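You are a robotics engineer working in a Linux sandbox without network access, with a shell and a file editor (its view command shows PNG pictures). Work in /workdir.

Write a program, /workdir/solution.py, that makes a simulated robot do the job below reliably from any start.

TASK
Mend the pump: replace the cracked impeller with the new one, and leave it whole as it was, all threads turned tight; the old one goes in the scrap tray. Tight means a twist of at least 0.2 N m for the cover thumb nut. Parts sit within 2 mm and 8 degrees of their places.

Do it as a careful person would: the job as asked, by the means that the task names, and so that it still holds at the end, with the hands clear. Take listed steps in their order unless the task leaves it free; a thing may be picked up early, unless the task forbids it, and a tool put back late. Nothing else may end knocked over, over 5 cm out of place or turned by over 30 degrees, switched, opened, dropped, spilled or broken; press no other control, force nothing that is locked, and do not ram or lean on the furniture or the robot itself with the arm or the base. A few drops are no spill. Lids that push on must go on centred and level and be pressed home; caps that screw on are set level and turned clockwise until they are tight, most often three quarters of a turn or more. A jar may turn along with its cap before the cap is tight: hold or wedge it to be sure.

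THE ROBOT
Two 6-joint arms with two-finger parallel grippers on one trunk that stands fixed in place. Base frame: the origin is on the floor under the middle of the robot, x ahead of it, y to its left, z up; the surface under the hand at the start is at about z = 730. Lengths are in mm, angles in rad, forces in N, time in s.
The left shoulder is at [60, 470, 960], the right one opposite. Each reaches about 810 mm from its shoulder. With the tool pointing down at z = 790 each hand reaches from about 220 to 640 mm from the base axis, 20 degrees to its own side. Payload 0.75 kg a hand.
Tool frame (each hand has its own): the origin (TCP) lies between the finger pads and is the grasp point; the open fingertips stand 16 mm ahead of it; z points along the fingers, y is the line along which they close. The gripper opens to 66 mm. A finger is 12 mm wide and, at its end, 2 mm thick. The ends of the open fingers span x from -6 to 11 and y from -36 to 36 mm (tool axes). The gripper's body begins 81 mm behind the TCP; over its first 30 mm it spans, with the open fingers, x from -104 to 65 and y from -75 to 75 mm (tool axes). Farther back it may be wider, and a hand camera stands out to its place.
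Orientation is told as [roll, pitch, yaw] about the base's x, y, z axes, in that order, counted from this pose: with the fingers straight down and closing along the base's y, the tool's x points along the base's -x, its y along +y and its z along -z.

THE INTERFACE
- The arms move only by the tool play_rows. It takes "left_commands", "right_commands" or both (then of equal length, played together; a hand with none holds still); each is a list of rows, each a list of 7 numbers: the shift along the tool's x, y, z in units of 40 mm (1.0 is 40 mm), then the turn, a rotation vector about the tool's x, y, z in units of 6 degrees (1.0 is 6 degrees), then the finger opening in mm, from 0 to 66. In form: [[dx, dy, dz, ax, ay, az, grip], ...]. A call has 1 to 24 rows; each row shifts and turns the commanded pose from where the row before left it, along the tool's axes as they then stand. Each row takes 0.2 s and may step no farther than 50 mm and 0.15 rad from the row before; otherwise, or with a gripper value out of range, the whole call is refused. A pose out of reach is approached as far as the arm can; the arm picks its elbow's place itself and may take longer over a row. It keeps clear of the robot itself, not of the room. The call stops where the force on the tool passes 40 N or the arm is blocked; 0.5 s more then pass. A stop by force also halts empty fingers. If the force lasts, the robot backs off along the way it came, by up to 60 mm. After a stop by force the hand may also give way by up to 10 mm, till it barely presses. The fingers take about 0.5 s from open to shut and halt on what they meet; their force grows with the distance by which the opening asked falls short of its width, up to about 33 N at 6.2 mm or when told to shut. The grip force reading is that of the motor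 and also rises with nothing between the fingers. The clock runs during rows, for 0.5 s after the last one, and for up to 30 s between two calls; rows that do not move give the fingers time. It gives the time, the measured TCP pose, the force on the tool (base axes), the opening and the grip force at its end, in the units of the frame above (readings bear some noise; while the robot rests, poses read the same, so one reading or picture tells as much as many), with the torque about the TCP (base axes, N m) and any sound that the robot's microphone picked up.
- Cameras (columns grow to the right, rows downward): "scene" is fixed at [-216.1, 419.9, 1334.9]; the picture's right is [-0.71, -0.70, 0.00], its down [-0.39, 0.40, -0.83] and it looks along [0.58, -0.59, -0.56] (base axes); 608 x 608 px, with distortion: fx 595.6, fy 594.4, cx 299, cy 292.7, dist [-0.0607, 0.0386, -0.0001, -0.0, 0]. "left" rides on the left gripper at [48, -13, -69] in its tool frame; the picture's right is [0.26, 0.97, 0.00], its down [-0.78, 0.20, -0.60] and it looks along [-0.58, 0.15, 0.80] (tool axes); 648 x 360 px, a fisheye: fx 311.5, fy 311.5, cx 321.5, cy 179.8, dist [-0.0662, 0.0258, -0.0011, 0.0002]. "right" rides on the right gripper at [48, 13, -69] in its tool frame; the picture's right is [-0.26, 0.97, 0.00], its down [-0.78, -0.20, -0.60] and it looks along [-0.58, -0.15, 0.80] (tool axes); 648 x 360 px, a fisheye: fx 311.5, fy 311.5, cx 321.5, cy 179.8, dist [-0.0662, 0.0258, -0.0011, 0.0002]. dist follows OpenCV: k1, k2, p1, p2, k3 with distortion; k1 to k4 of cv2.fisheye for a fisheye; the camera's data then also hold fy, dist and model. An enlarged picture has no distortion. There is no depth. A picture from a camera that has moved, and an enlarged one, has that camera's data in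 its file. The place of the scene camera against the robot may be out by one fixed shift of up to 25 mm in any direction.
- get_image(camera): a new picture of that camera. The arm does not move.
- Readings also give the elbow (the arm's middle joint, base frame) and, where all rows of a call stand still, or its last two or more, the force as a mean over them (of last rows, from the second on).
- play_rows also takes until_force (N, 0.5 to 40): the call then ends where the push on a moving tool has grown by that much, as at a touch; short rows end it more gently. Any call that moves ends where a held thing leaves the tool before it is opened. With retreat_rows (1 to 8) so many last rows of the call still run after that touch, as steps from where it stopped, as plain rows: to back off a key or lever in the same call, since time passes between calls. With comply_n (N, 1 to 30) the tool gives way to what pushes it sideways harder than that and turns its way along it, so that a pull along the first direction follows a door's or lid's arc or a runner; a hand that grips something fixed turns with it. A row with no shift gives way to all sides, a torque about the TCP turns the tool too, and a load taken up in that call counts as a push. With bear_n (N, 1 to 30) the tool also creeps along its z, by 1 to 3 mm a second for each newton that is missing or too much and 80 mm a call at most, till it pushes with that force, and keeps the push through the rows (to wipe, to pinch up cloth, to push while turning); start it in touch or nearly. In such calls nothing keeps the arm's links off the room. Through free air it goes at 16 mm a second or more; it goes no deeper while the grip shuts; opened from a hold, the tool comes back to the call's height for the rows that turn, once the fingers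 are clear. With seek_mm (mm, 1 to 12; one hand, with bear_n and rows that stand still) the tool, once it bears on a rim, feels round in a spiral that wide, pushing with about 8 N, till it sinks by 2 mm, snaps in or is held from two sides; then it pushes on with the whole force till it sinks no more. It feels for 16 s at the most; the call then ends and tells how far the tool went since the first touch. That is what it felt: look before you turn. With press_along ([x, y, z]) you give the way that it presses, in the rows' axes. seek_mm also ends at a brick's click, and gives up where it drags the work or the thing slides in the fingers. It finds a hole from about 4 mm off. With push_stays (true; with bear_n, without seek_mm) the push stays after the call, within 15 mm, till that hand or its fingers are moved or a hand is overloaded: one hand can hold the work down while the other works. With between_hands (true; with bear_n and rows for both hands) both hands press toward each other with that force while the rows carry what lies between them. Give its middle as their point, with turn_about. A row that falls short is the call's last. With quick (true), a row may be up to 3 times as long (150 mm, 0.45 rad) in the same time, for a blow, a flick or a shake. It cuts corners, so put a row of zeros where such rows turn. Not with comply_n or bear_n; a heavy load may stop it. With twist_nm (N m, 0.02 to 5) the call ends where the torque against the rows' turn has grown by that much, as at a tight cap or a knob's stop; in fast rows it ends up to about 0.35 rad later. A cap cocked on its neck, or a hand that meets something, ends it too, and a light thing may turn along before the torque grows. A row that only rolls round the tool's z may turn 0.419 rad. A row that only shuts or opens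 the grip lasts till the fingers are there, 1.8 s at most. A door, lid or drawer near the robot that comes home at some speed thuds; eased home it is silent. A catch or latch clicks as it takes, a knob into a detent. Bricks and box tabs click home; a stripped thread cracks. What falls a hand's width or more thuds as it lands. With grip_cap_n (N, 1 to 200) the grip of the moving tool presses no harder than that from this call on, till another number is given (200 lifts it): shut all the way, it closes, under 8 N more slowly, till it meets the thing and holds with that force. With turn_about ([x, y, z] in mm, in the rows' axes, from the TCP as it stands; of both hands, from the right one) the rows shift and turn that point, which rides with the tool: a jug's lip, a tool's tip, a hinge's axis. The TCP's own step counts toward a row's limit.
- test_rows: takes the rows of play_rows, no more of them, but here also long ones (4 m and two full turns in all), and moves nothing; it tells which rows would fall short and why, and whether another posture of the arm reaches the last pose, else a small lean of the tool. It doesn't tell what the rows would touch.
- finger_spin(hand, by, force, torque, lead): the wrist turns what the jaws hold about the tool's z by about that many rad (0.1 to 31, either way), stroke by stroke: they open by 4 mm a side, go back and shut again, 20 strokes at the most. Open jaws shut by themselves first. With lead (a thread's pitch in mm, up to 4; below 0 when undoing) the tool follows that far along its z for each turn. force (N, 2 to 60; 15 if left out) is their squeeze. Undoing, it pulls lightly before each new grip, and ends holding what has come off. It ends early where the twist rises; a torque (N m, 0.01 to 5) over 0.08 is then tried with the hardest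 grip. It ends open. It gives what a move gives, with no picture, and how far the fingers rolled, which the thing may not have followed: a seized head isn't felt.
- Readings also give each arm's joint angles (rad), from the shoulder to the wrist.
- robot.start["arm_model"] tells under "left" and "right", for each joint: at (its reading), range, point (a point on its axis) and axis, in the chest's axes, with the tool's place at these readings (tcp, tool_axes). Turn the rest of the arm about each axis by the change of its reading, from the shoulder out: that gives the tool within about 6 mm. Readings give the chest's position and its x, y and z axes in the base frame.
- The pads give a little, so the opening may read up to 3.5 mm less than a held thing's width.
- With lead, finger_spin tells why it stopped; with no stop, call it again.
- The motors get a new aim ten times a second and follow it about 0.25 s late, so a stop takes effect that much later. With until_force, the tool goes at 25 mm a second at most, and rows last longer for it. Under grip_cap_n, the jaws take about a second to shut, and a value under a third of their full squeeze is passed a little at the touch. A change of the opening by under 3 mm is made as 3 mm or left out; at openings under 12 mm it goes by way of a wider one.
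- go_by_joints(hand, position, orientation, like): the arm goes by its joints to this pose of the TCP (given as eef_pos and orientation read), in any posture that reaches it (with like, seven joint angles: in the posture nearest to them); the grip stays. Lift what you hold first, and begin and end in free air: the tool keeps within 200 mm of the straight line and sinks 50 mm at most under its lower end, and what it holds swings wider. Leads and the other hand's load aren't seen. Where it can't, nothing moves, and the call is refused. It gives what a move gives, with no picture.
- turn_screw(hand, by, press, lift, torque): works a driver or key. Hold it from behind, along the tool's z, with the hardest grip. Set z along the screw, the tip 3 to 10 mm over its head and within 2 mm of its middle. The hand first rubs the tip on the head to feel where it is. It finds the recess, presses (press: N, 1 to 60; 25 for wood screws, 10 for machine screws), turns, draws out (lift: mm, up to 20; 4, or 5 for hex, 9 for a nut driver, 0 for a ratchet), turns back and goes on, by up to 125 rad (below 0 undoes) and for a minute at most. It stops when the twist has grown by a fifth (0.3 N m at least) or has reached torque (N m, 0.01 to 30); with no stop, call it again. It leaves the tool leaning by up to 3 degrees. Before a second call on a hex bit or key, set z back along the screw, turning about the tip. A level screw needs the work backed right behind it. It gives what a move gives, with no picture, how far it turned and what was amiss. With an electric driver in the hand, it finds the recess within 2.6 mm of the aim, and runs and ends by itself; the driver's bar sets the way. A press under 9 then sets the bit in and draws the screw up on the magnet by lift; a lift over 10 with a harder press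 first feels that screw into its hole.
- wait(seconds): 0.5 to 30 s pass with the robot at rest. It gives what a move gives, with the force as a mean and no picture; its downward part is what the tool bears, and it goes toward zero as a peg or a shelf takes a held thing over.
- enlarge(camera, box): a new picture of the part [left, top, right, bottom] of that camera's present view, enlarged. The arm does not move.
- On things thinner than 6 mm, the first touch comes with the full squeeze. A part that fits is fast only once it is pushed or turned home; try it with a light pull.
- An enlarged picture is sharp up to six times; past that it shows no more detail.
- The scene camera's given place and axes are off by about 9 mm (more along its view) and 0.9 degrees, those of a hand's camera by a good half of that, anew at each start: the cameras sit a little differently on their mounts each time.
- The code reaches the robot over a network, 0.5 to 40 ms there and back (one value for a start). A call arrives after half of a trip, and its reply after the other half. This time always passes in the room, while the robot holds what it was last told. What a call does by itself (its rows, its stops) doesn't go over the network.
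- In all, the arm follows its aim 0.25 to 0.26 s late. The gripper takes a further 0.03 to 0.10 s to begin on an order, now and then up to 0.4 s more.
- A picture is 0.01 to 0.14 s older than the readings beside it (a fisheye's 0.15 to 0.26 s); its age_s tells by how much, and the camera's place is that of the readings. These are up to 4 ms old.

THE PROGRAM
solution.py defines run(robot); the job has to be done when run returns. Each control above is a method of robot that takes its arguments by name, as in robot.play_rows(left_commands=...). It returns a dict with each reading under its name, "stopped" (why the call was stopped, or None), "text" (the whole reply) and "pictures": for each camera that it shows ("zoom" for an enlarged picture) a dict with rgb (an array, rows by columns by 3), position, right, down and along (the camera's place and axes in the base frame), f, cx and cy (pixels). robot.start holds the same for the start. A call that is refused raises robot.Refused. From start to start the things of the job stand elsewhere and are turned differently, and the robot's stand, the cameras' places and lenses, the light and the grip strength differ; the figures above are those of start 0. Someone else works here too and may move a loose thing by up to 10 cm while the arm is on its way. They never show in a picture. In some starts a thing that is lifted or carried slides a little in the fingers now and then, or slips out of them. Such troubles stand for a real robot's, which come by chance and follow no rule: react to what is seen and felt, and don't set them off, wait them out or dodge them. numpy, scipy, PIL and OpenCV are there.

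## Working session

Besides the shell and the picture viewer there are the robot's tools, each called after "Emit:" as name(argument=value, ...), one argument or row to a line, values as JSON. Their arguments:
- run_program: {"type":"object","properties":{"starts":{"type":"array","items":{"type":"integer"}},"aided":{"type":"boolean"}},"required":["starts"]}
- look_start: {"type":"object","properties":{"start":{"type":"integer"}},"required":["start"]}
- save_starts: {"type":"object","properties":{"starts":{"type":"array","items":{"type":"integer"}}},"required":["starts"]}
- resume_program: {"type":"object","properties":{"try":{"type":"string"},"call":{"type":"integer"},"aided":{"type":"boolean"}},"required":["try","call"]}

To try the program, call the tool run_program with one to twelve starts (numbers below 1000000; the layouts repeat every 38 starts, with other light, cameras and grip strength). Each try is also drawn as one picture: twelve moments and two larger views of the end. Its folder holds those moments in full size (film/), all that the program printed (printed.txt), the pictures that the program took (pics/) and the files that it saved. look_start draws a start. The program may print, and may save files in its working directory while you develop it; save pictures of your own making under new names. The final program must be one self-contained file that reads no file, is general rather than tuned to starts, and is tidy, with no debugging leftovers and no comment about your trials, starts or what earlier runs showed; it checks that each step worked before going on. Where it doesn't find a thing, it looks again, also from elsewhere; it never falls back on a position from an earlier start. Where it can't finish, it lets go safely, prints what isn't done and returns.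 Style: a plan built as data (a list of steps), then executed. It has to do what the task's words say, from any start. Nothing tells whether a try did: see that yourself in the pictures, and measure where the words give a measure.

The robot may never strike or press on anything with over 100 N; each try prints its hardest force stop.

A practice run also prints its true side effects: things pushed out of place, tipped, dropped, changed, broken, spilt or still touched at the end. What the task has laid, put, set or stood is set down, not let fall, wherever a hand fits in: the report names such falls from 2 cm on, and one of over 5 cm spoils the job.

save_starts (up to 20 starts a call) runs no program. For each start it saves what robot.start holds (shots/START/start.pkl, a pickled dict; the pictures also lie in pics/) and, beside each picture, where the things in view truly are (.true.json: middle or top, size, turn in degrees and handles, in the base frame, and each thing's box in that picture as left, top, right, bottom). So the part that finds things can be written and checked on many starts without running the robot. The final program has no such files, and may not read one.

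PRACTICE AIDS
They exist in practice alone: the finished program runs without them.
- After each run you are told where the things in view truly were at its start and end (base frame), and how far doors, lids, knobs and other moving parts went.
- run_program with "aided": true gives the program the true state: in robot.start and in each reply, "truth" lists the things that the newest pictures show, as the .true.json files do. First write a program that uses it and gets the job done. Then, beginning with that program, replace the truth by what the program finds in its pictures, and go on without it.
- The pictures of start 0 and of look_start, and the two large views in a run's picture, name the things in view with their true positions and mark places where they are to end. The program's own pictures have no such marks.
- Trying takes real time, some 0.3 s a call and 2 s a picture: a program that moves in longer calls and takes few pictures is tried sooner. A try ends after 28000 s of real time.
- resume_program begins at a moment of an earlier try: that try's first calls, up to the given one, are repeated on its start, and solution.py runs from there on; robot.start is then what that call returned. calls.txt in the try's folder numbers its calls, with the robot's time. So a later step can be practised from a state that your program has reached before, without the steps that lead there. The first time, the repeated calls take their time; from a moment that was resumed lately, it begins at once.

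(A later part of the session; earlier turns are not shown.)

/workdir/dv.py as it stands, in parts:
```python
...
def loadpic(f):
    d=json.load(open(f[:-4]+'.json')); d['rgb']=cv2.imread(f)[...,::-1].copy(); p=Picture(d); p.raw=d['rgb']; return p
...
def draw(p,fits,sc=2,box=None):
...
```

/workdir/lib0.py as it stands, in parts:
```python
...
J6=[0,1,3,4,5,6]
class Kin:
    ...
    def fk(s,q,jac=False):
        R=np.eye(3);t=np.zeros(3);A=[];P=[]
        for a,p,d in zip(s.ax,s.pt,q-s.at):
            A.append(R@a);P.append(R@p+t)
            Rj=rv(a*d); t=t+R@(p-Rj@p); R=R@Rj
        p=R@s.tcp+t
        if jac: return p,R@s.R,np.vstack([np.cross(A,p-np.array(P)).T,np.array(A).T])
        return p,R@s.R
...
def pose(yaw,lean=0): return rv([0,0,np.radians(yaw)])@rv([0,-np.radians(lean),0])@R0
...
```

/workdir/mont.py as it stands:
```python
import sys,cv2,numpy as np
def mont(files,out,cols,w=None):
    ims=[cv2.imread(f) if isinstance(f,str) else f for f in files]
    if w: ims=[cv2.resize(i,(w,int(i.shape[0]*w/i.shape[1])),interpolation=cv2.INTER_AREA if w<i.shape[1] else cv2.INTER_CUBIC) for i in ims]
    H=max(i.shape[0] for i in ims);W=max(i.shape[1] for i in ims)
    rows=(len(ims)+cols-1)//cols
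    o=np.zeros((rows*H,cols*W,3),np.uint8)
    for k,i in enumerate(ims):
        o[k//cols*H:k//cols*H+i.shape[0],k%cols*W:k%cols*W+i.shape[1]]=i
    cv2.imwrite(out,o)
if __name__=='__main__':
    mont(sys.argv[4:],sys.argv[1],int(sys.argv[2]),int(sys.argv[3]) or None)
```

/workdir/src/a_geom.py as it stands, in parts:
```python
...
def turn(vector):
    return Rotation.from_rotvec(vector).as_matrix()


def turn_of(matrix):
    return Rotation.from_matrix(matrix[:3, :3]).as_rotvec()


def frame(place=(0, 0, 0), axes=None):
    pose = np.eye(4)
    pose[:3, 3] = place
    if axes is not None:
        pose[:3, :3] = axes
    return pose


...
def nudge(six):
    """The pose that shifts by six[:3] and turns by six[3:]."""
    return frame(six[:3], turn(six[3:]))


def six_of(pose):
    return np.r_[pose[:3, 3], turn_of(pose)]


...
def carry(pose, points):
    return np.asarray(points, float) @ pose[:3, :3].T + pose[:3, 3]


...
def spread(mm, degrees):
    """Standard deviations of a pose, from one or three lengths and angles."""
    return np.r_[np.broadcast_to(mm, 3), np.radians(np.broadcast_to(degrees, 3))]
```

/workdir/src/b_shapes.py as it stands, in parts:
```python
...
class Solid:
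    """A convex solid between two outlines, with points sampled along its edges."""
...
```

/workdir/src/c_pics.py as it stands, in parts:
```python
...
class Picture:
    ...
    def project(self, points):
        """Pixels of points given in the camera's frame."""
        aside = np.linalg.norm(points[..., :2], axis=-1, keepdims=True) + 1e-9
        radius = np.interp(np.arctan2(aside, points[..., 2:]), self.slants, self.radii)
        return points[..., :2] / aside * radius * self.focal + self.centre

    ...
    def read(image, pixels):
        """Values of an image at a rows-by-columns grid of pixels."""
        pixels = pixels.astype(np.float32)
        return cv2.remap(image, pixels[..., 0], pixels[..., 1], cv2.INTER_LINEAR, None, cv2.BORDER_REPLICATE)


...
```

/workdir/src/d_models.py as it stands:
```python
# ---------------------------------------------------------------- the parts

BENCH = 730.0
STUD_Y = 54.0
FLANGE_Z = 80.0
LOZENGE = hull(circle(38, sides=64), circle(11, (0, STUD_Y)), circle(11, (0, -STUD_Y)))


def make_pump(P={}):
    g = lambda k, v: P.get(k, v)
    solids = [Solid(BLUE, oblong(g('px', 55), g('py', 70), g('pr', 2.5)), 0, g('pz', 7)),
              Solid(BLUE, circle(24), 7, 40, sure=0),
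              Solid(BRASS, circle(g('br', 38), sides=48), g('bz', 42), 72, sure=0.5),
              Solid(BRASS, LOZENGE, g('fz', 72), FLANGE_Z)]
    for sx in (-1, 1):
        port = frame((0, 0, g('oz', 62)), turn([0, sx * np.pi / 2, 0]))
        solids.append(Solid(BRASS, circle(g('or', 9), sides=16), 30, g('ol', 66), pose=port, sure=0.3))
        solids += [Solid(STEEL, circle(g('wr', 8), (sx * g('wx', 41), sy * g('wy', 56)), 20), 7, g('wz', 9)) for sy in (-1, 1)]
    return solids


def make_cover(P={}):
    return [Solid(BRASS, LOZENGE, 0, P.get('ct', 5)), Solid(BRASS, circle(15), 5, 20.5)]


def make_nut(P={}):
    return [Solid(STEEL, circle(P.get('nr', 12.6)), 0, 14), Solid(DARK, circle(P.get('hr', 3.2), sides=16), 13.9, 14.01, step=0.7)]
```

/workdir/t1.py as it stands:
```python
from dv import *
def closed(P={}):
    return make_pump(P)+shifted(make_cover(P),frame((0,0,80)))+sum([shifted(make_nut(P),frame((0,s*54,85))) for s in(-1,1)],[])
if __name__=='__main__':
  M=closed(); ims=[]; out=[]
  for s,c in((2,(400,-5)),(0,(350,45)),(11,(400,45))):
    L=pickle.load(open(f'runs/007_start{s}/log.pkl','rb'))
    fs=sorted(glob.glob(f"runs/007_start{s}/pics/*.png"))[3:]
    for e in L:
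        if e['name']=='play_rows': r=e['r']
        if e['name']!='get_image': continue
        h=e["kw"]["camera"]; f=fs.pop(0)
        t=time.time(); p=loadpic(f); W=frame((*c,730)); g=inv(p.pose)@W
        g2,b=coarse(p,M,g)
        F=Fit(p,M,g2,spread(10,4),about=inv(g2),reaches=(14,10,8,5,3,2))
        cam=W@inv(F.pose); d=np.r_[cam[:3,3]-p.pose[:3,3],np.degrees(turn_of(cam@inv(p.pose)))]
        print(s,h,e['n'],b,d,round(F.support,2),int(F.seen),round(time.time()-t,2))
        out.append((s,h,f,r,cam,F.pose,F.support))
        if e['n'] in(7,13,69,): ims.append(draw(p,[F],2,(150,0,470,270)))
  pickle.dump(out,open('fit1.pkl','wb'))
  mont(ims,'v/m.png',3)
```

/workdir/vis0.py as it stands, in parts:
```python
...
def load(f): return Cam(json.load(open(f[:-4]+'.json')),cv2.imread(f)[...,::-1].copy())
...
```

View /workdir/v/m.png

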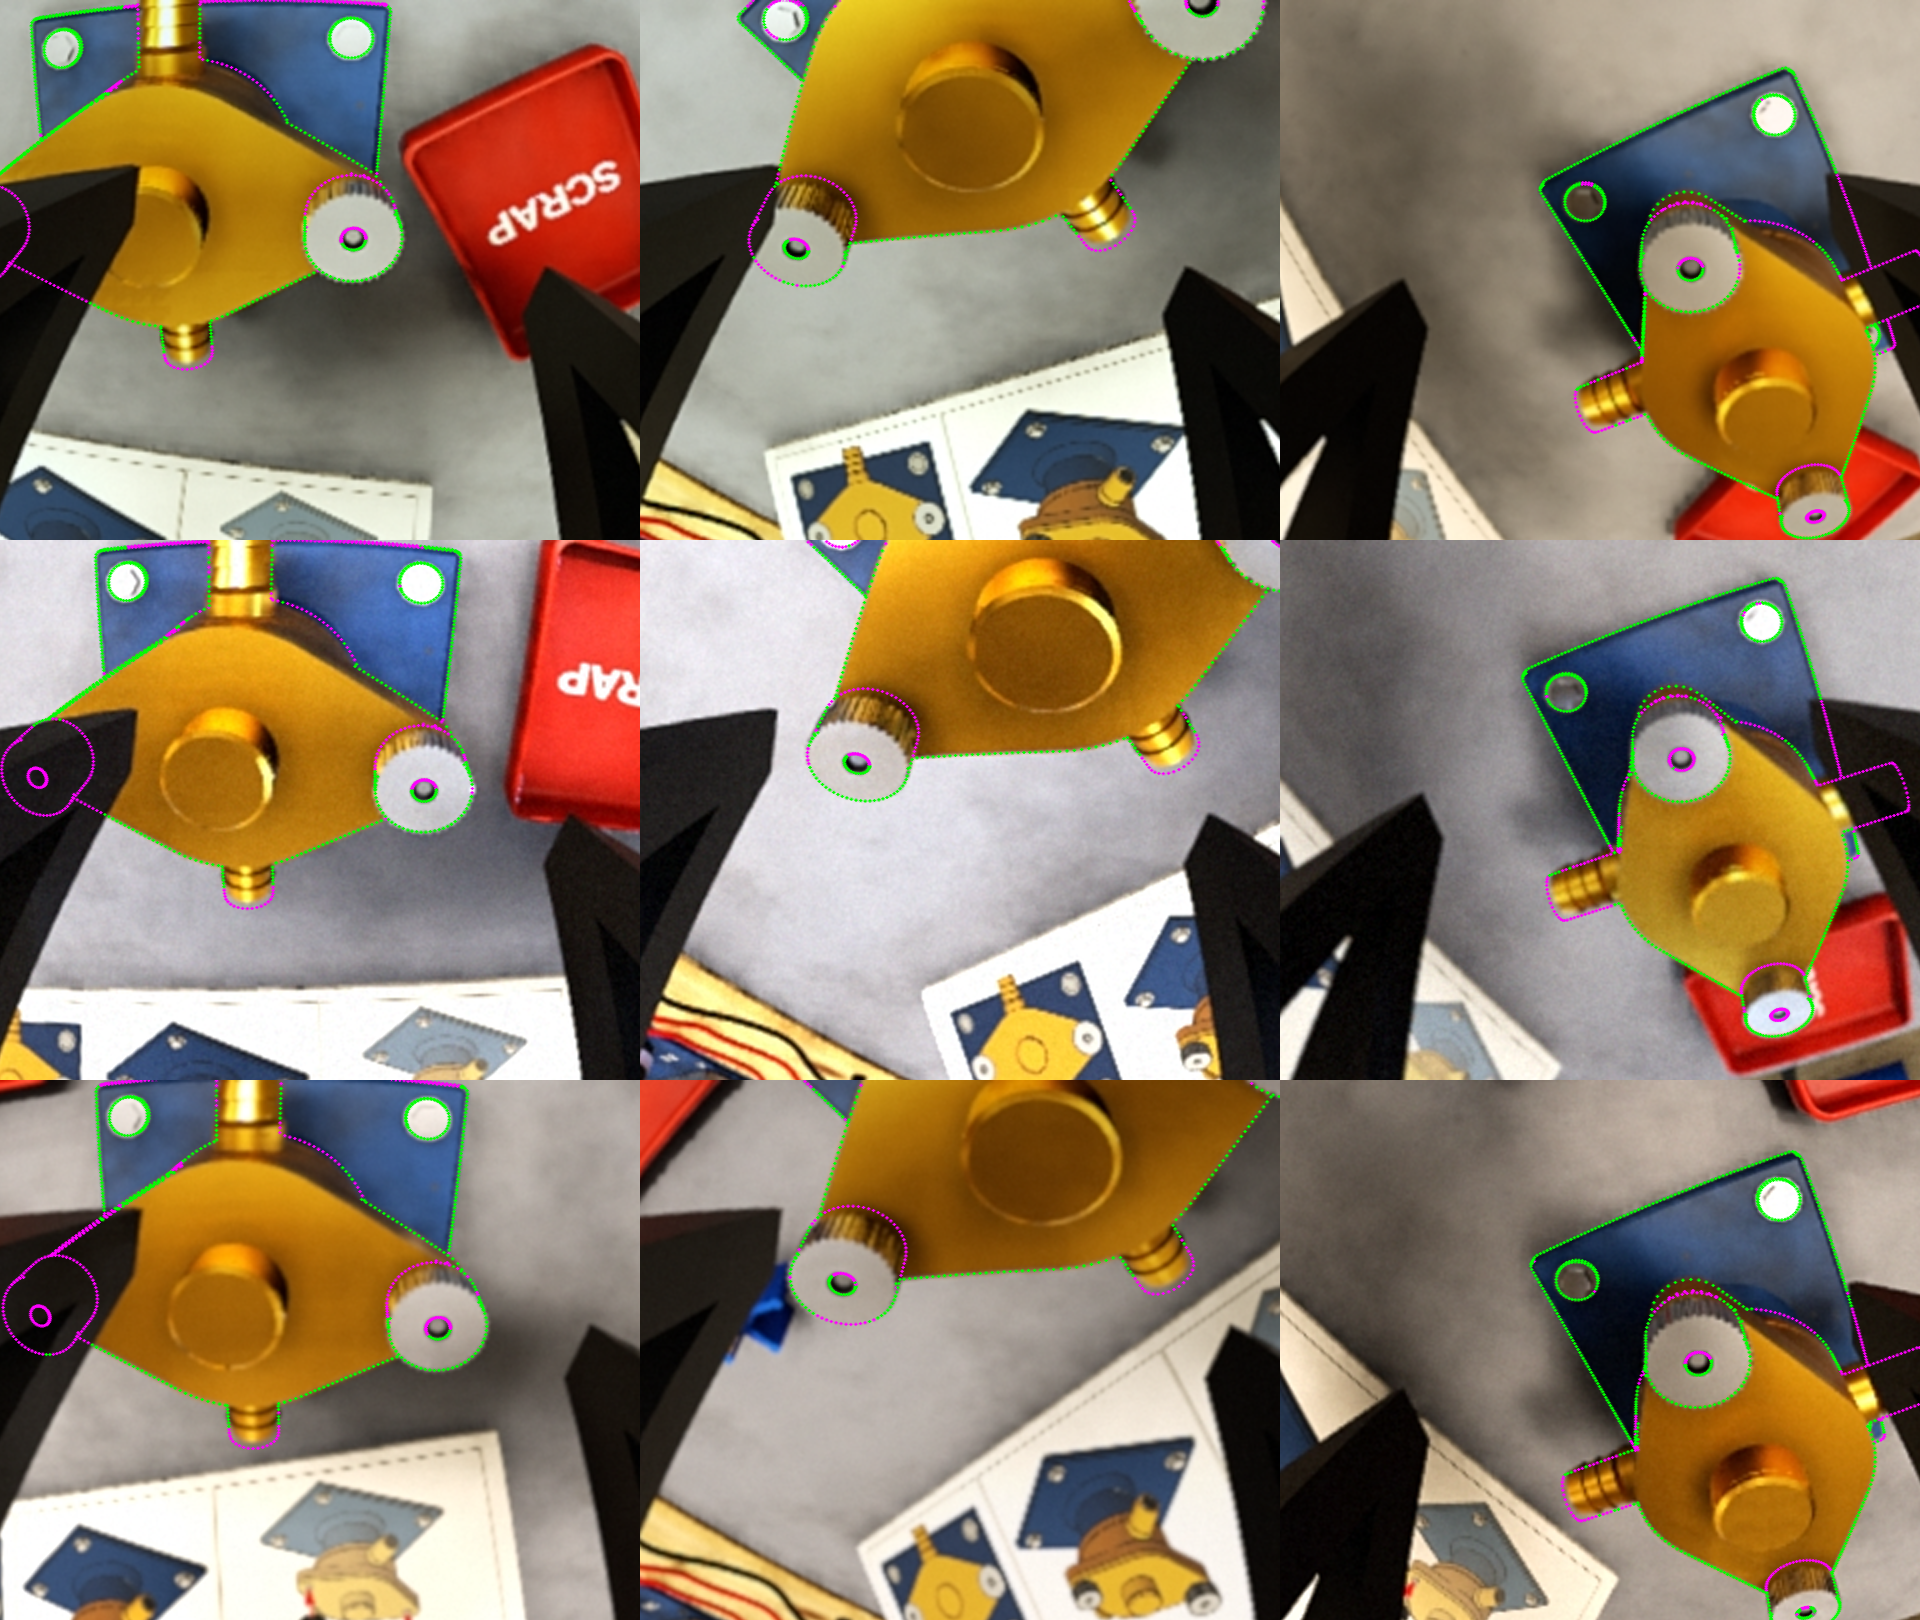

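```bash
cd /workdir; cat >> src/d_models.py <<'E'
def make_fingers(opening, P={}):
    g = lambda k, v: P.get(k, v)
    fingers = []
    for side in (-1, 1):
        def section(x0, x1, thick):
            y = np.sort(side * (opening / 2 + g('fy', 0) + np.array([0, thick])))
            return np.array([[x0, y[0]], [x1, y[0]], [x1, y[1]], [x0, y[1]]])
        fingers.append(Solid(DARK, section(g('xc', -14), g('xd', 20), g('yb', 18)), -15, g('zt', 16),
                             section(g('xa', -6), g('xb', 6), g('yt', 2)), step=0.7))
        fingers[-1].samples[fingers[-1].samples[:, 2] < -10, 12] = 0
    return fingers


E
cat > ba.py <<'E'
from dv import *
from scipy.spatial import cKDTree
def ba(items,P,free,iters=3,sig=3,verbose=True,reaches=(5,3,2)):
    """items: dicts pic, make(P), pose, doubt, about, fixed(prior stays at guess)"""
    P=dict(P)
    for it in range(iters):
        n=len(free); H=np.eye(n)/sig**2; b=np.zeros(n); cache={}; sup=[];rms=[]
        for I in items:
            key=I.get('key',0)
            if key not in cache: cache[key]=[I['make'](P)]+[I['make']({**P,k:P[k]+0.1}) for k in free]
            Ms=cache[key]; p=I['pic']; ab=I.get('about',np.eye(4))
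            F=Fit(p,Ms[0],I['pose'],I['doubt'],I.get('others',()),ab,I.get('reaches',reaches)); I['fit']=F
            if not I.get('fixed'): I['pose']=F.pose
            sup.append(F.support)
            e=F.edges; px=p.project(carry(F.pose,e.points)); now=np.sum(px*e.normals,1)
            Jp=np.stack([(np.sum(p.project(carry(F.pose@ab@nudge(s)@inv(ab),e.points))*e.normals,1)-now)/s.sum() for s in np.diag(spread(.01,.01))],1)
            Jm=[]
            S0=np.vstack([s.samples for s in Ms[0]]); own=np.concatenate([np.full(len(s.samples),i) for i,s in enumerate(Ms[0])])
            idx=cKDTree(S0[:,:3]).query(e.points)[1]; ft=lambda S,o:np.c_[S[:,:3],S[:,3:12]*5,o*100]
            for M in Ms[1:]:
                S1=np.vstack([s.samples for s in M]); o1=np.concatenate([np.full(len(s.samples),i) for i,s in enumerate(M)])
                j=cKDTree(ft(S1,o1)).query(ft(S0,own)[idx])[1]; d=S1[j,:3]-e.points; t=S1[j,3:6]; d-=t*np.sum(d*t,1)[:,None]
                d[np.linalg.norm(d,axis=1)>0.4]=0
                Jm.append((np.sum(p.project(carry(F.pose,e.points+d))*e.normals,1)-now)/0.1)
            Jm=np.array(Jm).T; w=e.weights*F.clear/(1+(F.misses/1.5)**2)**2/2
            rms.append(np.sqrt(np.sum(w*F.misses**2)/w.sum()))
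            pr=np.diag(1/I['doubt']**2); six=six_of(inv(ab)@inv(I['pose'])@F.pose@ab)
            A=Jp.T@(w[:,None]*Jp)+pr; B=Jp.T@(w[:,None]*Jm); gp=Jp.T@(w*F.misses)-pr@six
            H+=Jm.T@(w[:,None]*Jm)-B.T@np.linalg.solve(A,B); b+=Jm.T@(w*F.misses)-B.T@np.linalg.solve(A,gp)
        d=np.linalg.solve(H,b)
        for k,x in zip(free,d): P[k]=round(P[k]+x,2)
        if verbose: print('sup',np.mean(sup).round(3),'rms',np.mean(rms).round(3),{k:float(P[k]) for k in free})
    print('sd',dict(zip(free,np.sqrt(np.diag(np.linalg.inv(H))).round(2).tolist())))
    return P
def tool_of(r,h): return frame(r[h+'_eef_pos'],Rotation.from_euler('xyz',r[h+'_orientation']).as_matrix()@FINGERS_DOWN)
E
cat > t2.py <<'E'
from ba import *
items=[]
for s in range(38):
    r=pickle.load(open(f'shots/{s}/start.pkl','rb'))
    for h in('left','right'):
        p=loadpic(f'shots/{s}/pics/000_{h}.png'); g=inv(p.pose)@tool_of(r,h)
        if s<2: print(h,inv(g))
        items.append(dict(pic=p,make=lambda P:make_fingers(66,P),key=66,pose=g,doubt=spread(3,0.4),about=inv(g),fixed=True,reaches=(30,20,10,5,3,2)))
for s in(19,13):
    L=pickle.load(open(f'runs/008_start{s}/log.pkl','rb'))
    rs=[e['r'] for e in L if e['name']=='play_rows'][-4:]
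    for r,f in list(zip(rs,sorted(glob.glob(f'runs/008_start{s}/pics/*left.png'))[1:]))[:3]:
        p=loadpic(f); g=inv(p.pose)@tool_of(r,'left'); o=r['left_opening']
        items.append(dict(pic=p,make=lambda P,o=o:make_fingers(o,P),key=o,pose=g,doubt=spread(3,0.4),about=inv(g),fixed=True,reaches=(30,20,10,5,3,2)))
P=dict(fy=0,xc=-14,xd=20,yb=18,zt=16,xa=-6,xb=6,yt=2)
P=ba(items,P,['xc','xd','yb','xa','xb','yt'],5)
D=np.array([six_of(inv(I['pose'])@I['fit'].pose) for I in items])
E_=np.array([np.r_[inv(I['fit'].pose)[:3,3]-inv(I['pose'])[:3,3],np.degrees(D[k,3:])] for k,I in enumerate(items)])
print(E_[0:76:2].mean(0),E_[0:76:2].std(0));print(E_[1:76:2].mean(0),E_[1:76:2].std(0)); print(E_[[38,76,77,78,26,79,80,81]])
mont([draw(I['pic'],[I['fit']],2,(120,40,520,300)) for I in items[:2]+items[-4:-2]],'v/m.png',2)
E
python3 t2.py
```

```text
left [[  0.26  -0.78  -0.58  47.8 ]
 [  0.97   0.2    0.15 -12.39]
 [ -0.    -0.6    0.8  -70.89]
 [  0.     0.     0.     1.  ]]
right [[ -0.26  -0.78  -0.58  46.95]
 [  0.97  -0.2   -0.15  12.82]
 [  0.    -0.6    0.8  -68.56]
 [  0.     0.     0.     1.  ]]
left [[  0.26  -0.78  -0.58  47.53]
 [  0.97   0.21   0.15 -12.42]
 [  0.    -0.6    0.8  -70.8 ]
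 [  0.     0.     0.     1.  ]]
right [[ -0.26  -0.77  -0.58  47.02]
 [  0.97  -0.21  -0.15  11.88]
 [ -0.    -0.6    0.8  -68.69]
 [  0.     0.     0.     1.  ]]
sup 0.296 rms 0.625 {'xc': -9.22, 'xd': 22.48, 'yb': 21.66, 'xa': -2.9, 'xb': 8.98, 'yt': -3.76}
sup 0.264 rms 0.595 {'xc': -8.52, 'xd': 22.39, 'yb': 22.36, 'xa': -2.08, 'xb': 9.12, 'yt': -2.34}
sup 0.386 rms 0.575 {'xc': -7.71, 'xd': 22.86, 'yb': 22.81, 'xa': -0.37, 'xb': 9.85, 'yt': -1.67}
sup 0.491 rms 0.44 {'xc': -7.75, 'xd': 23.05, 'yb': 23.22, 'xa': 0.66, 'xb': 10.2, 'yt': -1.75}
sup 0.514 rms 0.341 {'xc': -7.77, 'xd': 22.94, 'yb': 23.82, 'xa': 0.91, 'xb': 10.26, 'yt': -1.77}
sd {'xc': 0.33, 'xd': 0.35, 'yb': 2.03, 'xa': 0.35, 'xb': 0.34, 'yt': 0.07}
[-0.25  0.29  4.6  -0.23 -0.01  0.09] [4.1  3.14 5.01 0.18 0.09 0.16]
[ 0.29 -0.83  2.09  0.2  -0.01 -0.07] [4.04 2.68 5.02 0.15 0.08 0.16]
[[ 0.93  1.86  3.69 -0.34 -0.01  0.25]
 [-1.25  2.2   6.94 -0.23 -0.09  0.15]
 [ 1.82  0.07  1.72 -0.07 -0.05  0.07]
 [ 2.09 -0.35  1.06  0.09 -0.1  -0.03]
 [-1.36  1.9   7.71 -0.13  0.05  0.06]
 [-3.36  2.46 10.2  -0.08 -0.17  0.02]
 [-5.34  2.47 13.49  0.17 -0.12 -0.07]
 [ 1.23 -1.04  1.2   0.08 -0.07 -0.03]]
```

View /workdir/v/m.png

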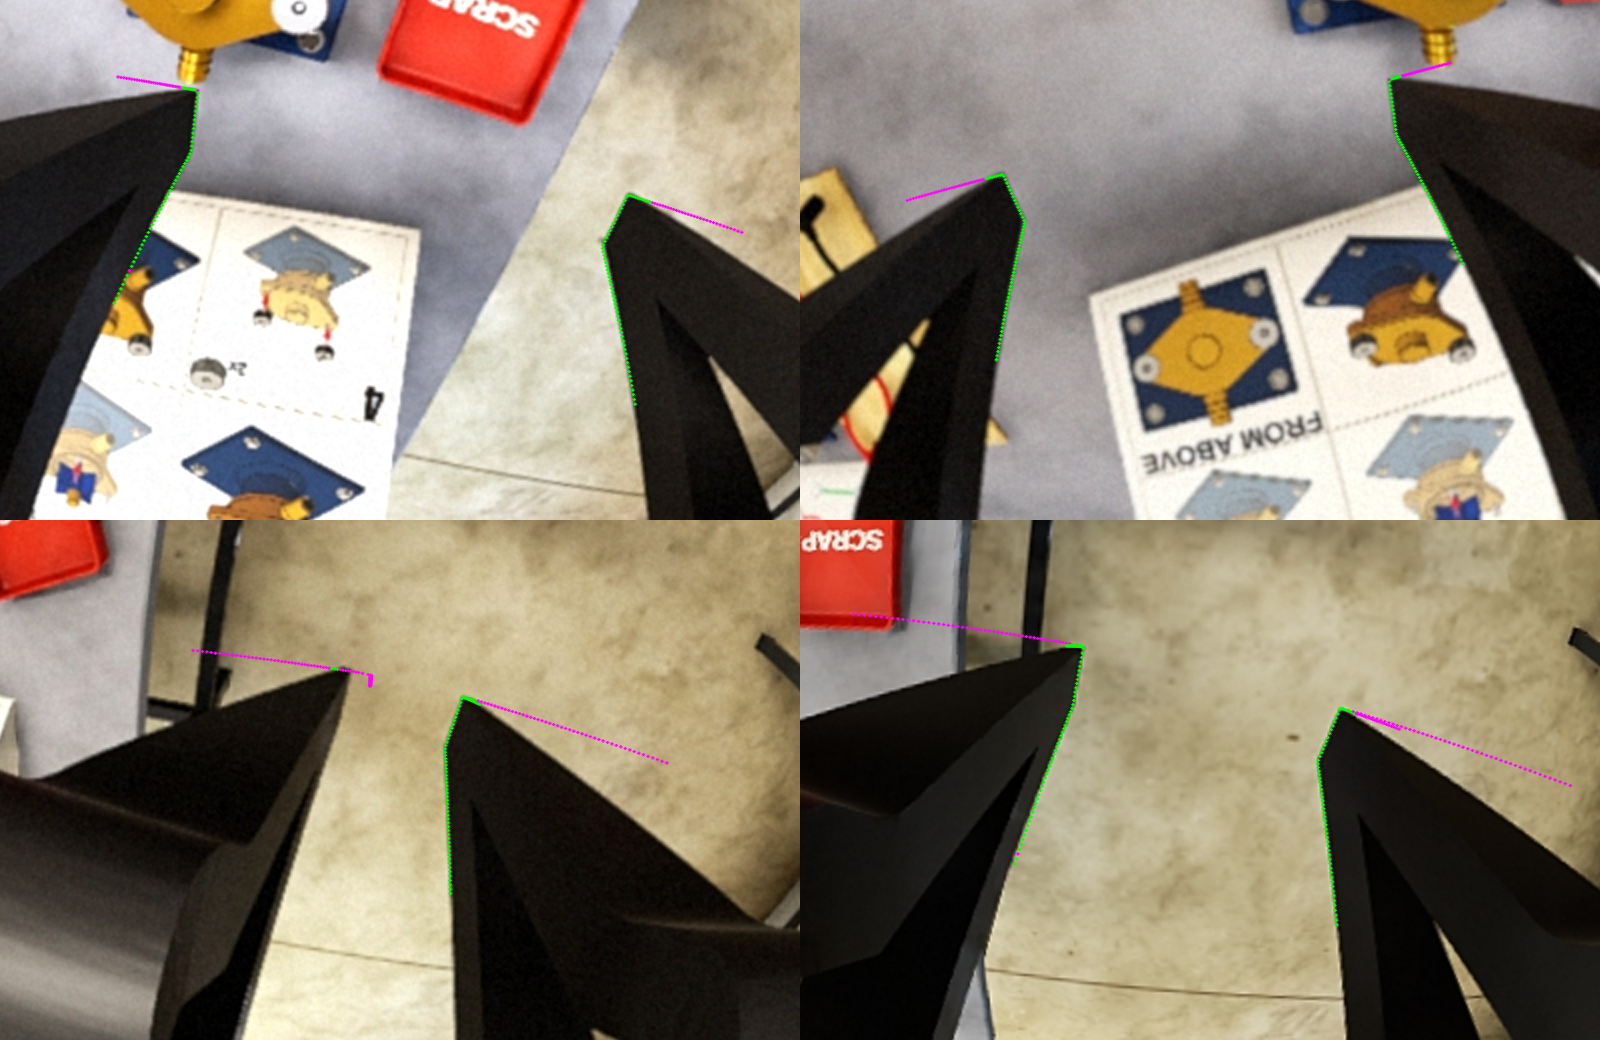

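```bash
cd /workdir; sed -i "s/^P=dict(fy=0.*/P=dict(fy=0,xc=-8,xd=16,yb=19,zt=16,xa=0,xb=9.5,yt=1)/; s/P=ba(items,P,.*/P=ba(items,P,['xc','xd','xa','xb','yt','fy','zt'],6)/" t2.py; python3 t2.py
```

```text
left [[  0.26  -0.78  -0.58  47.8 ]
 [  0.97   0.2    0.15 -12.39]
 [ -0.    -0.6    0.8  -70.89]
 [  0.     0.     0.     1.  ]]
right [[ -0.26  -0.78  -0.58  46.95]
 [  0.97  -0.2   -0.15  12.82]
 [  0.    -0.6    0.8  -68.56]
 [  0.     0.     0.     1.  ]]
left [[  0.26  -0.78  -0.58  47.53]
 [  0.97   0.21   0.15 -12.42]
 [  0.    -0.6    0.8  -70.8 ]
 [  0.     0.     0.     1.  ]]
right [[ -0.26  -0.77  -0.58  47.02]
 [  0.97  -0.21  -0.15  11.88]
 [ -0.    -0.6    0.8  -68.69]
 [  0.     0.     0.     1.  ]]
sup 0.565 rms 0.557 {'xc': -8.35, 'xd': 14.03, 'xa': -1.52, 'xb': 8.47, 'yt': 1.02, 'fy': 0.32, 'zt': 16.58}
sup 0.789 rms 0.393 {'xc': -10.34, 'xd': 13.58, 'xa': -3.02, 'xb': 7.29, 'yt': 1.31, 'fy': 1.22, 'zt': 19.9}
sup 0.818 rms 0.331 {'xc': -11.68, 'xd': 13.31, 'xa': -4.04, 'xb': 6.46, 'yt': 1.47, 'fy': 1.84, 'zt': 21.91}
sup 0.821 rms 0.324 {'xc': -12.57, 'xd': 13.11, 'xa': -4.76, 'xb': 5.89, 'yt': 1.47, 'fy': 2.3, 'zt': 23.09}
sup 0.823 rms 0.325 {'xc': -13.03, 'xd': 13.02, 'xa': -5.14, 'xb': 5.59, 'yt': 1.44, 'fy': 2.55, 'zt': 23.72}
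sup 0.825 rms 0.326 {'xc': -13.27, 'xd': 12.96, 'xa': -5.35, 'xb': 5.43, 'yt': 1.41, 'fy': 2.68, 'zt': 24.06}
sd {'xc': 0.47, 'xd': 0.35, 'xa': 0.42, 'xb': 0.39, 'yt': 0.1, 'fy': 0.17, 'zt': 0.51}
[-0.93 -0.56  3.51 -0.11 -0.03 -0.14] [4.87 3.07 5.43 0.24 0.17 0.27]
[0.32 0.27 0.24 0.06 0.01 0.09] [4.49 3.17 5.23 0.16 0.17 0.23]
[[ 1.95  0.2   0.3  -0.16  0.22  0.14]
 [ 3.65 -0.88 -3.73  0.03  0.23  0.32]
 [ 4.07  0.05 -3.33  0.3   0.14 -0.21]
 [ 4.16  0.06 -2.79  0.13  0.16 -0.24]
 [-1.02  0.56  4.5  -0.07  0.11 -0.15]
 [ 0.61 -0.56 -0.07  0.19  0.01  0.08]
 [ 3.25 -1.89 -5.67  0.29  0.05  0.29]
 [ 3.94 -1.34 -6.23  0.51  0.11 -0.33]]
```

View /workdir/v/m.png

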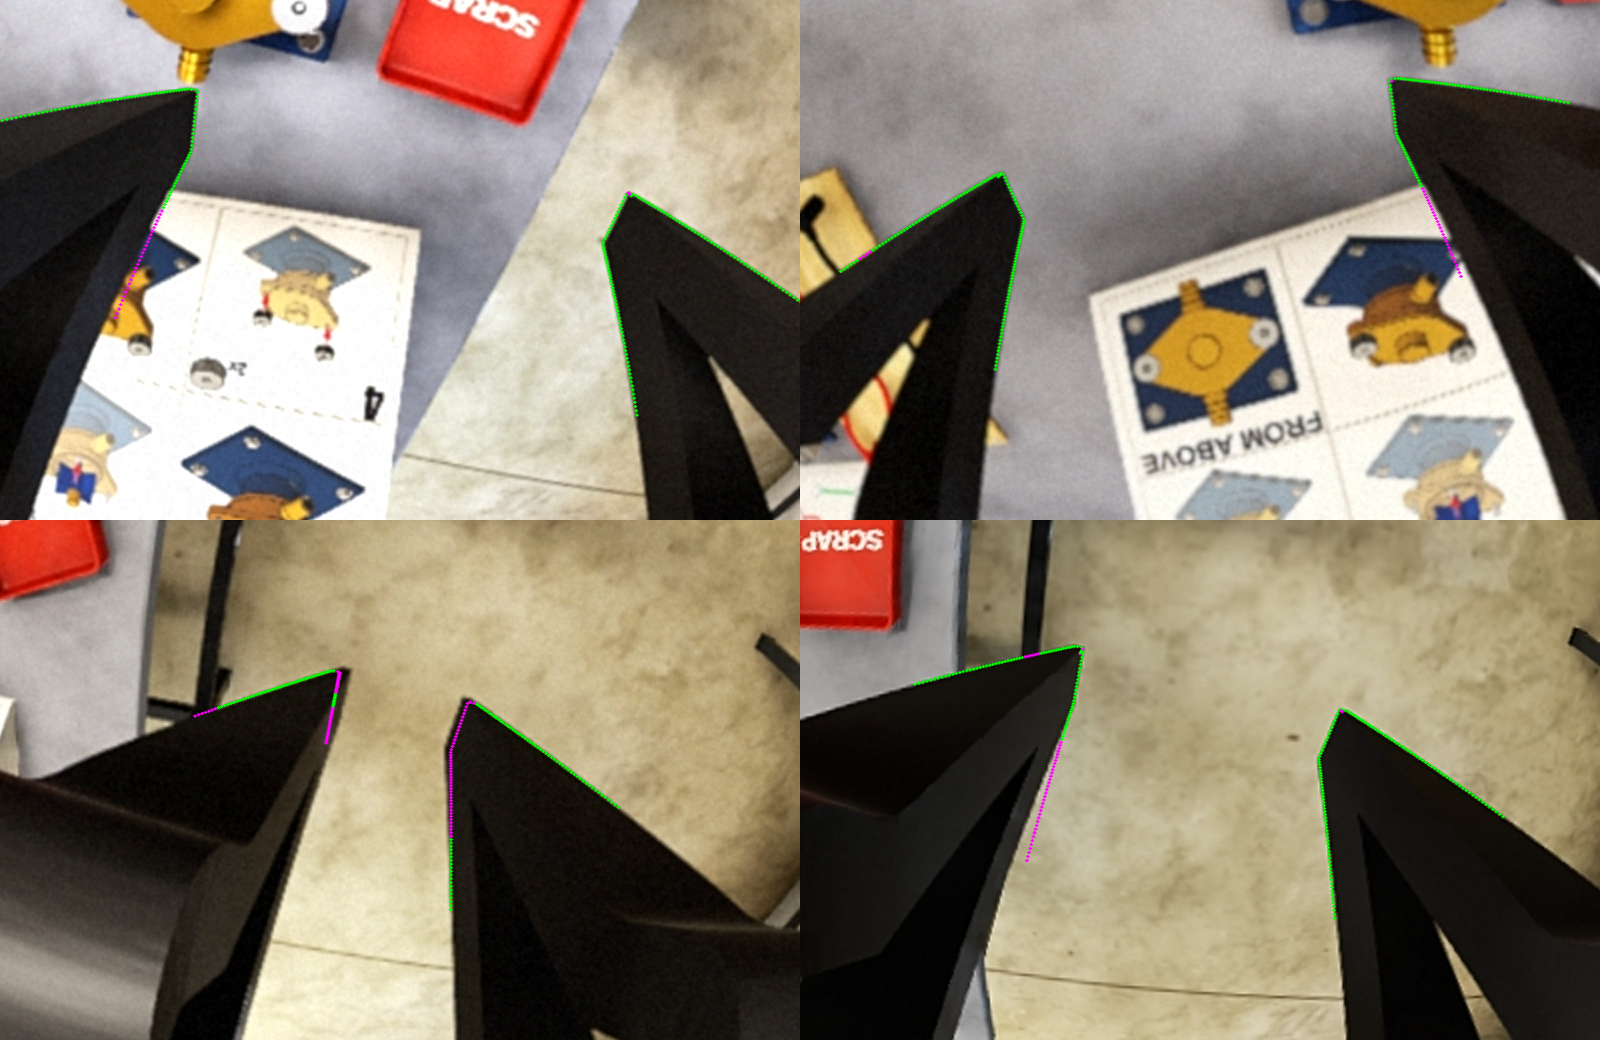

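```bash
cd /workdir; python3 - <<'E'
s=open('src/d_models.py').read()
s=s.replace("def section(x0, x1, thick):\n            y = np.sort(side * (opening / 2 + g('fy', 0) + np.array([0, thick])))","def section(x0, x1, thick, inner):\n            y = np.sort(side * (opening / 2 + np.array([inner, thick])))")
s=s.replace("g('yb', 18))","g('yb', 18), g('fb', 1.5))").replace("g('yt', 2))","g('yt', 2), g('fy', 0))")
open('src/d_models.py','w').write(s)
E
sed -i "s/^P=dict(fy=0.*/P=dict(fy=0,fb=2,xc=-8,xd=15,yb=19,zt=16,xa=-1,xb=8.5,yt=1.3)/; s/P=ba(items,P,.*/P=ba(items,P,['xc','xd','xa','xb','yt','fb','yb'],6)/; /if s<2/d" t2.py; python3 t2.py
```

```text
sup 0.656 rms 0.528 {'xc': -10.42, 'xd': 14.78, 'xa': -1.29, 'xb': 8.55, 'yt': 1.88, 'fb': 2.48, 'yb': 15.74}
sup 0.924 rms 0.298 {'xc': -11.85, 'xd': 14.96, 'xa': -1.28, 'xb': 8.64, 'yt': 1.67, 'fb': 2.82, 'yb': 14.68}
sup 0.943 rms 0.177 {'xc': -11.93, 'xd': 15.0, 'xa': -1.25, 'xb': 8.71, 'yt': 1.56, 'fb': 2.83, 'yb': 14.6}
sup 0.944 rms 0.176 {'xc': -11.92, 'xd': 15.01, 'xa': -1.25, 'xb': 8.72, 'yt': 1.52, 'fb': 2.82, 'yb': 14.6}
sup 0.943 rms 0.177 {'xc': -11.92, 'xd': 15.01, 'xa': -1.25, 'xb': 8.73, 'yt': 1.51, 'fb': 2.82, 'yb': 14.59}
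sup 0.943 rms 0.177 {'xc': -11.92, 'xd': 15.01, 'xa': -1.25, 'xb': 8.73, 'yt': 1.5, 'fb': 2.82, 'yb': 14.6}
sd {'xc': 0.36, 'xd': 0.34, 'xa': 0.33, 'xb': 0.33, 'yt': 0.09, 'fb': 0.07, 'yb': 0.32}
[-0.62 -0.23  1.91 -0.02 -0.03  0.04] [4.59 3.04 5.44 0.17 0.15 0.25]
[ 0.56 -0.23 -1.32  0.02  0.   -0.05] [4.24 3.13 5.26 0.15 0.16 0.22]
[[ 1.91  0.92 -0.7  -0.12  0.18  0.19]
 [ 1.65  0.88 -0.73 -0.17  0.16  0.29]
 [ 1.5   1.15 -0.57 -0.26  0.05  0.37]
 [ 1.47  1.2  -0.54 -0.19  0.03  0.25]
 [-0.84  0.94  3.31  0.09  0.09  0.01]
 [-0.92  1.05  2.61  0.07  0.01  0.11]
 [-0.86  0.99  2.7   0.03 -0.01  0.14]
 [-1.29  1.17  3.24  0.03 -0.03  0.06]]
```

View /workdir/v/m.png

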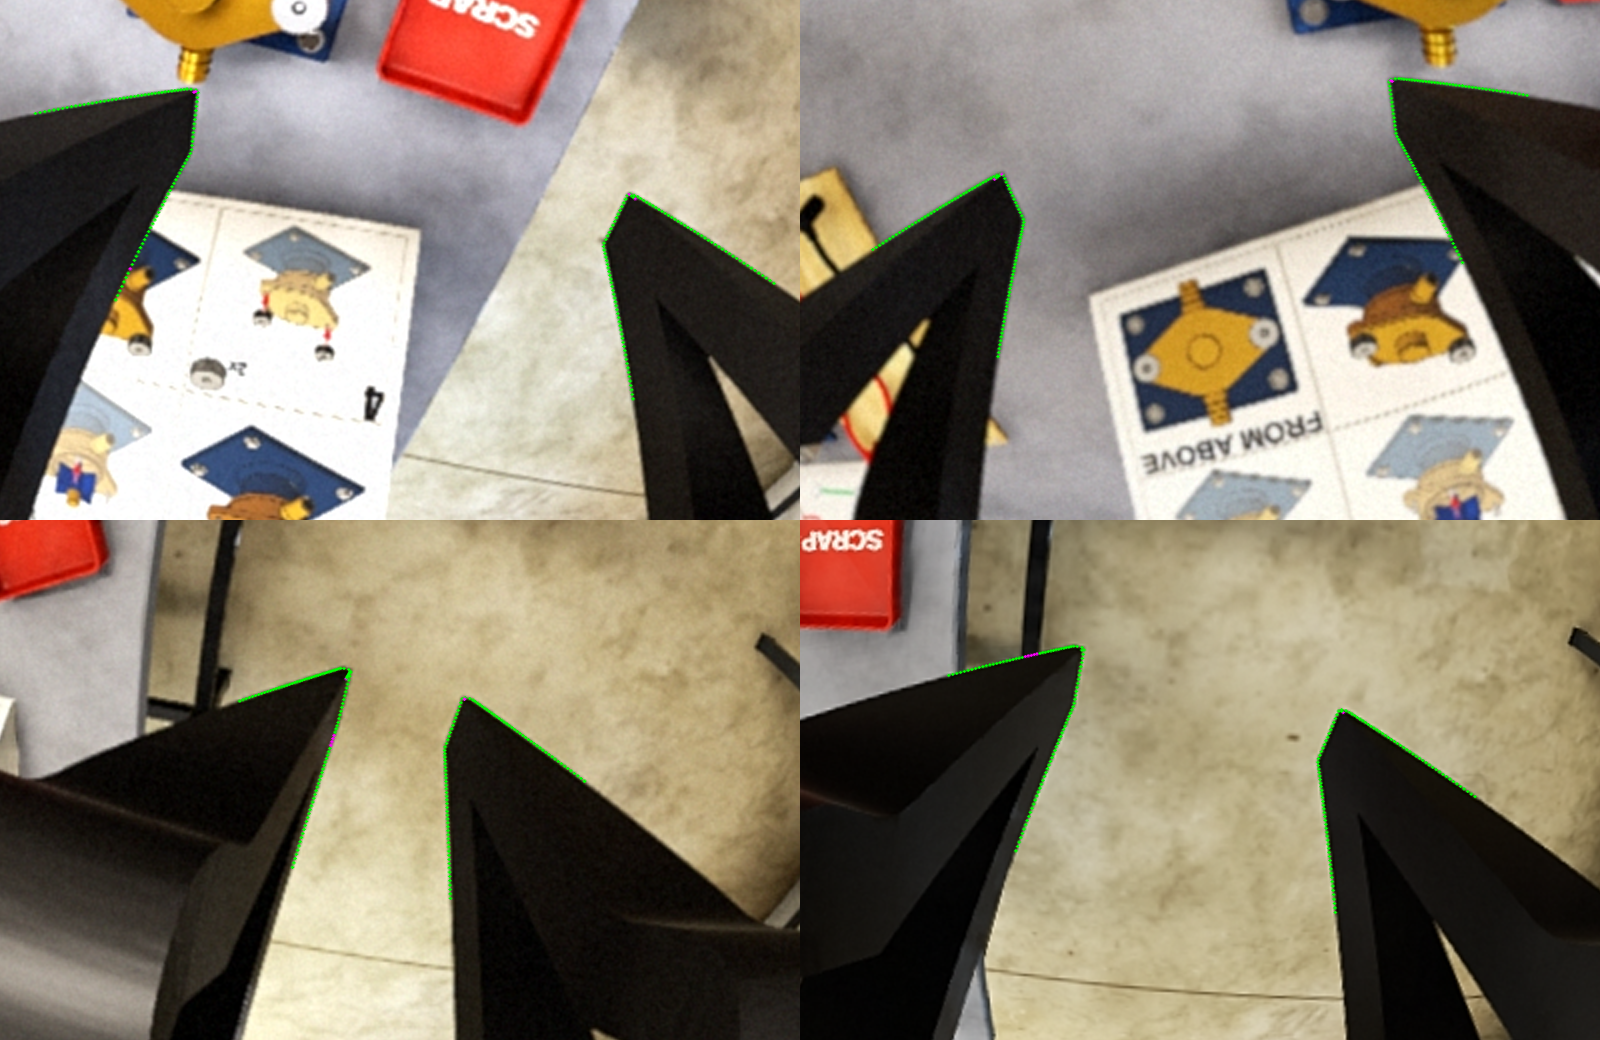

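```bash
cd /workdir; python3 - <<'E'
s=open('src/d_models.py').read()
for a,b in [("g('xc', -14)","g('xc', -11.9)"),("g('xd', 20)","g('xd', 15)"),("g('yb', 18)","g('yb', 14.6)"),("g('fb', 1.5)","g('fb', 2.8)"),("g('xa', -6)","g('xa', -1.25)"),("g('xb', 6)","g('xb', 8.75)"),("g('yt', 2)","g('yt', 1.5)")]: s=s.replace(a,b)
open('src/d_models.py','w').write(s)
E
cat > t3.py <<'E'
from ba import *
from t1 import closed
out=pickle.load(open('fit1.pkl','rb')); items=[]
FG=make_fingers(66)
for s,h,f,r,cam,pose,sup in out:
    p=loadpic(f); g=inv(p.pose)@tool_of(r,h)
    F=Fit(p,FG,g,spread(5,.4),about=inv(g),reaches=(30,20,10,5,3,2))
    items.append(dict(pic=p,make=closed,pose=pose,doubt=spread(10,4),about=inv(pose),others=[(FG,F.pose)],mount=inv(F.pose),rel=inv(g)))
P=dict(px=55,py=70,pz=7,br=38,bz=42,fz=72,oz=62,ol=66,wr=8,wx=41,wy=56,wz=9,nr=12.6,hr=3.2,ct=5); P['or']=9
P=ba(items,P,[k for k in P if k not in('ct',)],3)
pickle.dump([(s,h,f,r,I['fit'].pose,I['mount'],I['rel'],I['fit'].information) for (s,h,f,r,*_),I in zip(out,items)],open('fit2.pkl','wb'))
E
python3 t3.py
cat > t4.py <<'E'
from ba import *
from lib0 import Kin,J6
from scipy.optimize import least_squares
D=pickle.load(open('fit2.pkl','rb')); C={2:(400,-5),0:(350,45),11:(400,45)}
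for s in C:
  K0=pickle.load(open(f'runs/007_start{s}/log.pkl','rb'))[0]['r']
  for h in('left','right'):
    K=Kin(K0,h); d=[x for x in D if x[0]==s and x[1]==h]
    ms=np.array([six_of(inv(d[0][5])@x[5]) for x in d]); M=d[0][5]@nudge(ms.mean(0))
    print(s,h,'mount',M[:3,3],'sd',ms.std(0)[:3],'rel',d[0][6][:3,3],np.array([x[6][:3,3] for x in d]).std(0))
    def res(v,show=False):
        R=[]
        for x in d:
            r=x[3]; T=tool_of(r,h); q=np.array(r[h+'_joint angles'])[J6]; J=K.fk(q,True)[2]
            e=J@v[:6]; Tt=frame(T[:3,3]+e[:3]+v[12:15],turn(e[3:])@T[:3,:3])
            obs=frame((*C[s],730))@inv(x[4])@inv(M)@nudge(v[6:12])
            R.append(np.r_[obs[:3,3]-Tt[:3,3],np.degrees(turn_of(obs@inv(Tt)))])
        R=np.array(R)
        if show: return R
        return np.r_[(R/[.5,.5,.5,.15,.15,.15]).ravel(),v[:6]/.05,v[6:9]/3,v[9:12]/.01,v[12:15]/5]
    v=least_squares(res,np.zeros(15)).x; R=res(v,True)
    print('   dq',np.degrees(v[:6]),'mount',v[6:9],np.degrees(v[9:12]),'base',v[12:],'\n   rms',R.std(0),'raw',res(v*0,True).mean(0),res(v*0,True).std(0))
    if s==0: print(R)
E
python3 t4.py
```

```text
sup 0.751 rms 0.395 {'px': 55.37, 'py': 70.5, 'pz': 4.94, 'br': 37.81, 'bz': 41.96, 'fz': 70.74, 'oz': 61.3, 'ol': 65.67, 'wr': 8.42, 'wx': 41.23, 'wy': 56.35, 'wz': 8.35, 'nr': 12.79, 'hr': 3.22, 'or': 9.1}
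sup 0.773 rms 0.329 {'px': 55.58, 'py': 70.81, 'pz': 3.93, 'br': 37.78, 'bz': 43.67, 'fz': 70.5, 'oz': 60.86, 'ol': 65.41, 'wr': 8.51, 'wx': 41.35, 'wy': 56.46, 'wz': 7.94, 'nr': 12.88, 'hr': 3.24, 'or': 9.11}
sup 0.786 rms 0.324 {'px': 55.72, 'py': 70.99, 'pz': 3.29, 'br': 37.93, 'bz': 45.1, 'fz': 70.4, 'oz': 60.49, 'ol': 65.31, 'wr': 8.54, 'wx': 41.41, 'wy': 56.53, 'wz': 7.67, 'nr': 12.93, 'hr': 3.26, 'or': 9.07}
sd {'px': 0.05, 'py': 0.05, 'pz': 0.13, 'br': 0.11, 'bz': 0.42, 'fz': 0.11, 'oz': 0.13, 'ol': 0.08, 'wr': 0.02, 'wx': 0.04, 'wy': 0.04, 'wz': 0.13, 'nr': 0.02, 'hr': 0.02, 'or': 0.05}
2 left mount [ 43.95 -10.82 -70.79] sd [0.08 0.07 0.04] rel [ 47.45 -12.63 -70.86] [0.27 0.19 0.19]
   dq [ 0.22  0.42  0.01 -1.47  1.55  3.34] mount [0.75 0.44 0.06] [ 0.58 -0.1   0.16] base [ 4.06 -2.16  3.96] 
   rms [0.22 0.33 0.46 0.07 0.12 0.1 ] raw [ 3.14  3.48 -0.18  2.77 -0.29  2.98] [0.68 0.4  0.98 0.2  0.3  0.13]
2 right mount [ 43.15  12.41 -66.09] sd [0.06 0.06 0.06] rel [ 48.58  13.36 -68.57] [0.28 0.36 0.17]
   dq [ 0.67  0.57 -0.27 -2.36  0.28 -1.52] mount [ 0.49 -0.7  -0.04] [-0.65 -0.29  0.02] base [0.26 1.43 3.56] 
   rms [0.25 0.19 0.37 0.05 0.11 0.13] raw [ 1.23  0.91 -0.27 -2.42 -1.91  2.73] [0.62 0.4  0.55 0.15 0.21 0.19]
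0 left mount [ 42.19 -11.72 -64.7 ] sd [0.06 0.07 0.03] rel [ 48.16 -12.41 -70.77] [0.24 0.16 0.1 ]
   dq [ 0.04  0.25 -0.51  0.52 -1.54  3.69] mount [0.47 0.53 0.29] [-0.08 -0.01  0.17] base [-5.3   2.55  3.15] 
   rms [0.35 0.37 0.52 0.08 0.16 0.05] raw [-2.66 -5.66  4.18 -1.89 -0.42  3.99] [0.31 0.38 0.59 0.22 0.3  0.06]
[[ 0.48  0.45 -0.06  0.01 -0.02  0.02]
 [ 0.23 -0.21  0.52 -0.14 -0.   -0.05]
 [ 0.09  0.24 -0.38  0.09 -0.06 -0.07]
 [ 0.17 -0.51 -0.34 -0.    0.11  0.12]
 [-0.15 -0.32 -0.17 -0.03  0.02 -0.05]
 [-0.61 -0.54 -0.75 -0.04 -0.26  0.03]
 [-0.06  0.55  0.57 -0.08  0.01  0.02]
 [-0.39  0.48 -0.4   0.07 -0.15  0.04]
 [ 0.55 -0.12  1.12 -0.12  0.42 -0.01]
 [-0.42  0.09 -0.22  0.13 -0.05 -0.02]
 [ 0.05 -0.09  0.14  0.04 -0.02  0.03]]
0 right mount [ 44.56  11.94 -75.82] sd [0.08 0.06 0.05] rel [ 47.4   12.05 -68.18] [0.27 0.34 0.19]
   dq [ 0.11  0.64 -0.7  -0.48 -1.89 -0.68] mount [ 0.17 -0.27 -1.18] [0.18 0.15 0.02] base [-7.71  1.    4.55] 
   rms [0.37 0.22 0.43 0.05 0.09 0.11] raw [-2.89  8.92  1.37  1.67 -1.32  0.93] [0.37 0.32 0.6  0.11 0.11 0.13]
[[-0.26 -0.24  0.37  0.07 -0.08 -0.04]
 [-0.03  0.11 -0.04  0.03 -0.02 -0.1 ]
 [-0.18  0.39 -0.32  0.03  0.02  0.11]
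 [ 0.23  0.16 -0.24  0.    0.02 -0.12]
 [-0.28 -0.36  0.2  -0.05 -0.03 -0.01]
 [ 0.97  0.34 -1.04 -0.08  0.2   0.28]
 [-0.53 -0.01  0.72  0.08 -0.05  0.03]
 [ 0.02 -0.11  0.35  0.03  0.09 -0.04]
 [-0.22  0.02  0.1  -0.06 -0.16  0.08]
 [ 0.18 -0.16 -0.04  0.    0.01 -0.05]
 [ 0.01 -0.13 -0.02  0.   -0.06 -0.09]]
11 left mount [ 35.25 -12.19 -62.89] sd [0.07 0.04 0.06] rel [ 47.77 -12.92 -71.24] [0.24 0.21 0.1 ]
   dq [-0.12  0.6  -0.65 -0.44 -1.6  -0.4 ] mount [0.39 0.56 0.83] [ 0.25 -0.13  0.  ] base [-8.26 -0.68  3.55] 
   rms [0.34 0.36 0.44 0.04 0.22 0.08] raw [-1.44 -6.18  2.83 -0.78 -1.49 -0.39] [0.35 0.48 0.55 0.08 0.28 0.08]
11 right mount [ 45.38  11.04 -59.88] sd [0.06 0.05 0.03] rel [ 47.36  14.19 -68.47] [0.47 0.29 0.14]
   dq [ 0.39  0.1   0.35 -1.41 -0.76 -2.46] mount [ 0.22 -0.44  0.29] [ 0.14 -0.05  0.09] base [-0.46  1.55  3.98] 
   rms [0.19 0.15 0.31 0.07 0.11 0.07] raw [ 0.74  2.31  1.51 -0.54 -1.27  3.06] [0.37 0.29 0.26 0.15 0.2  0.13]
```

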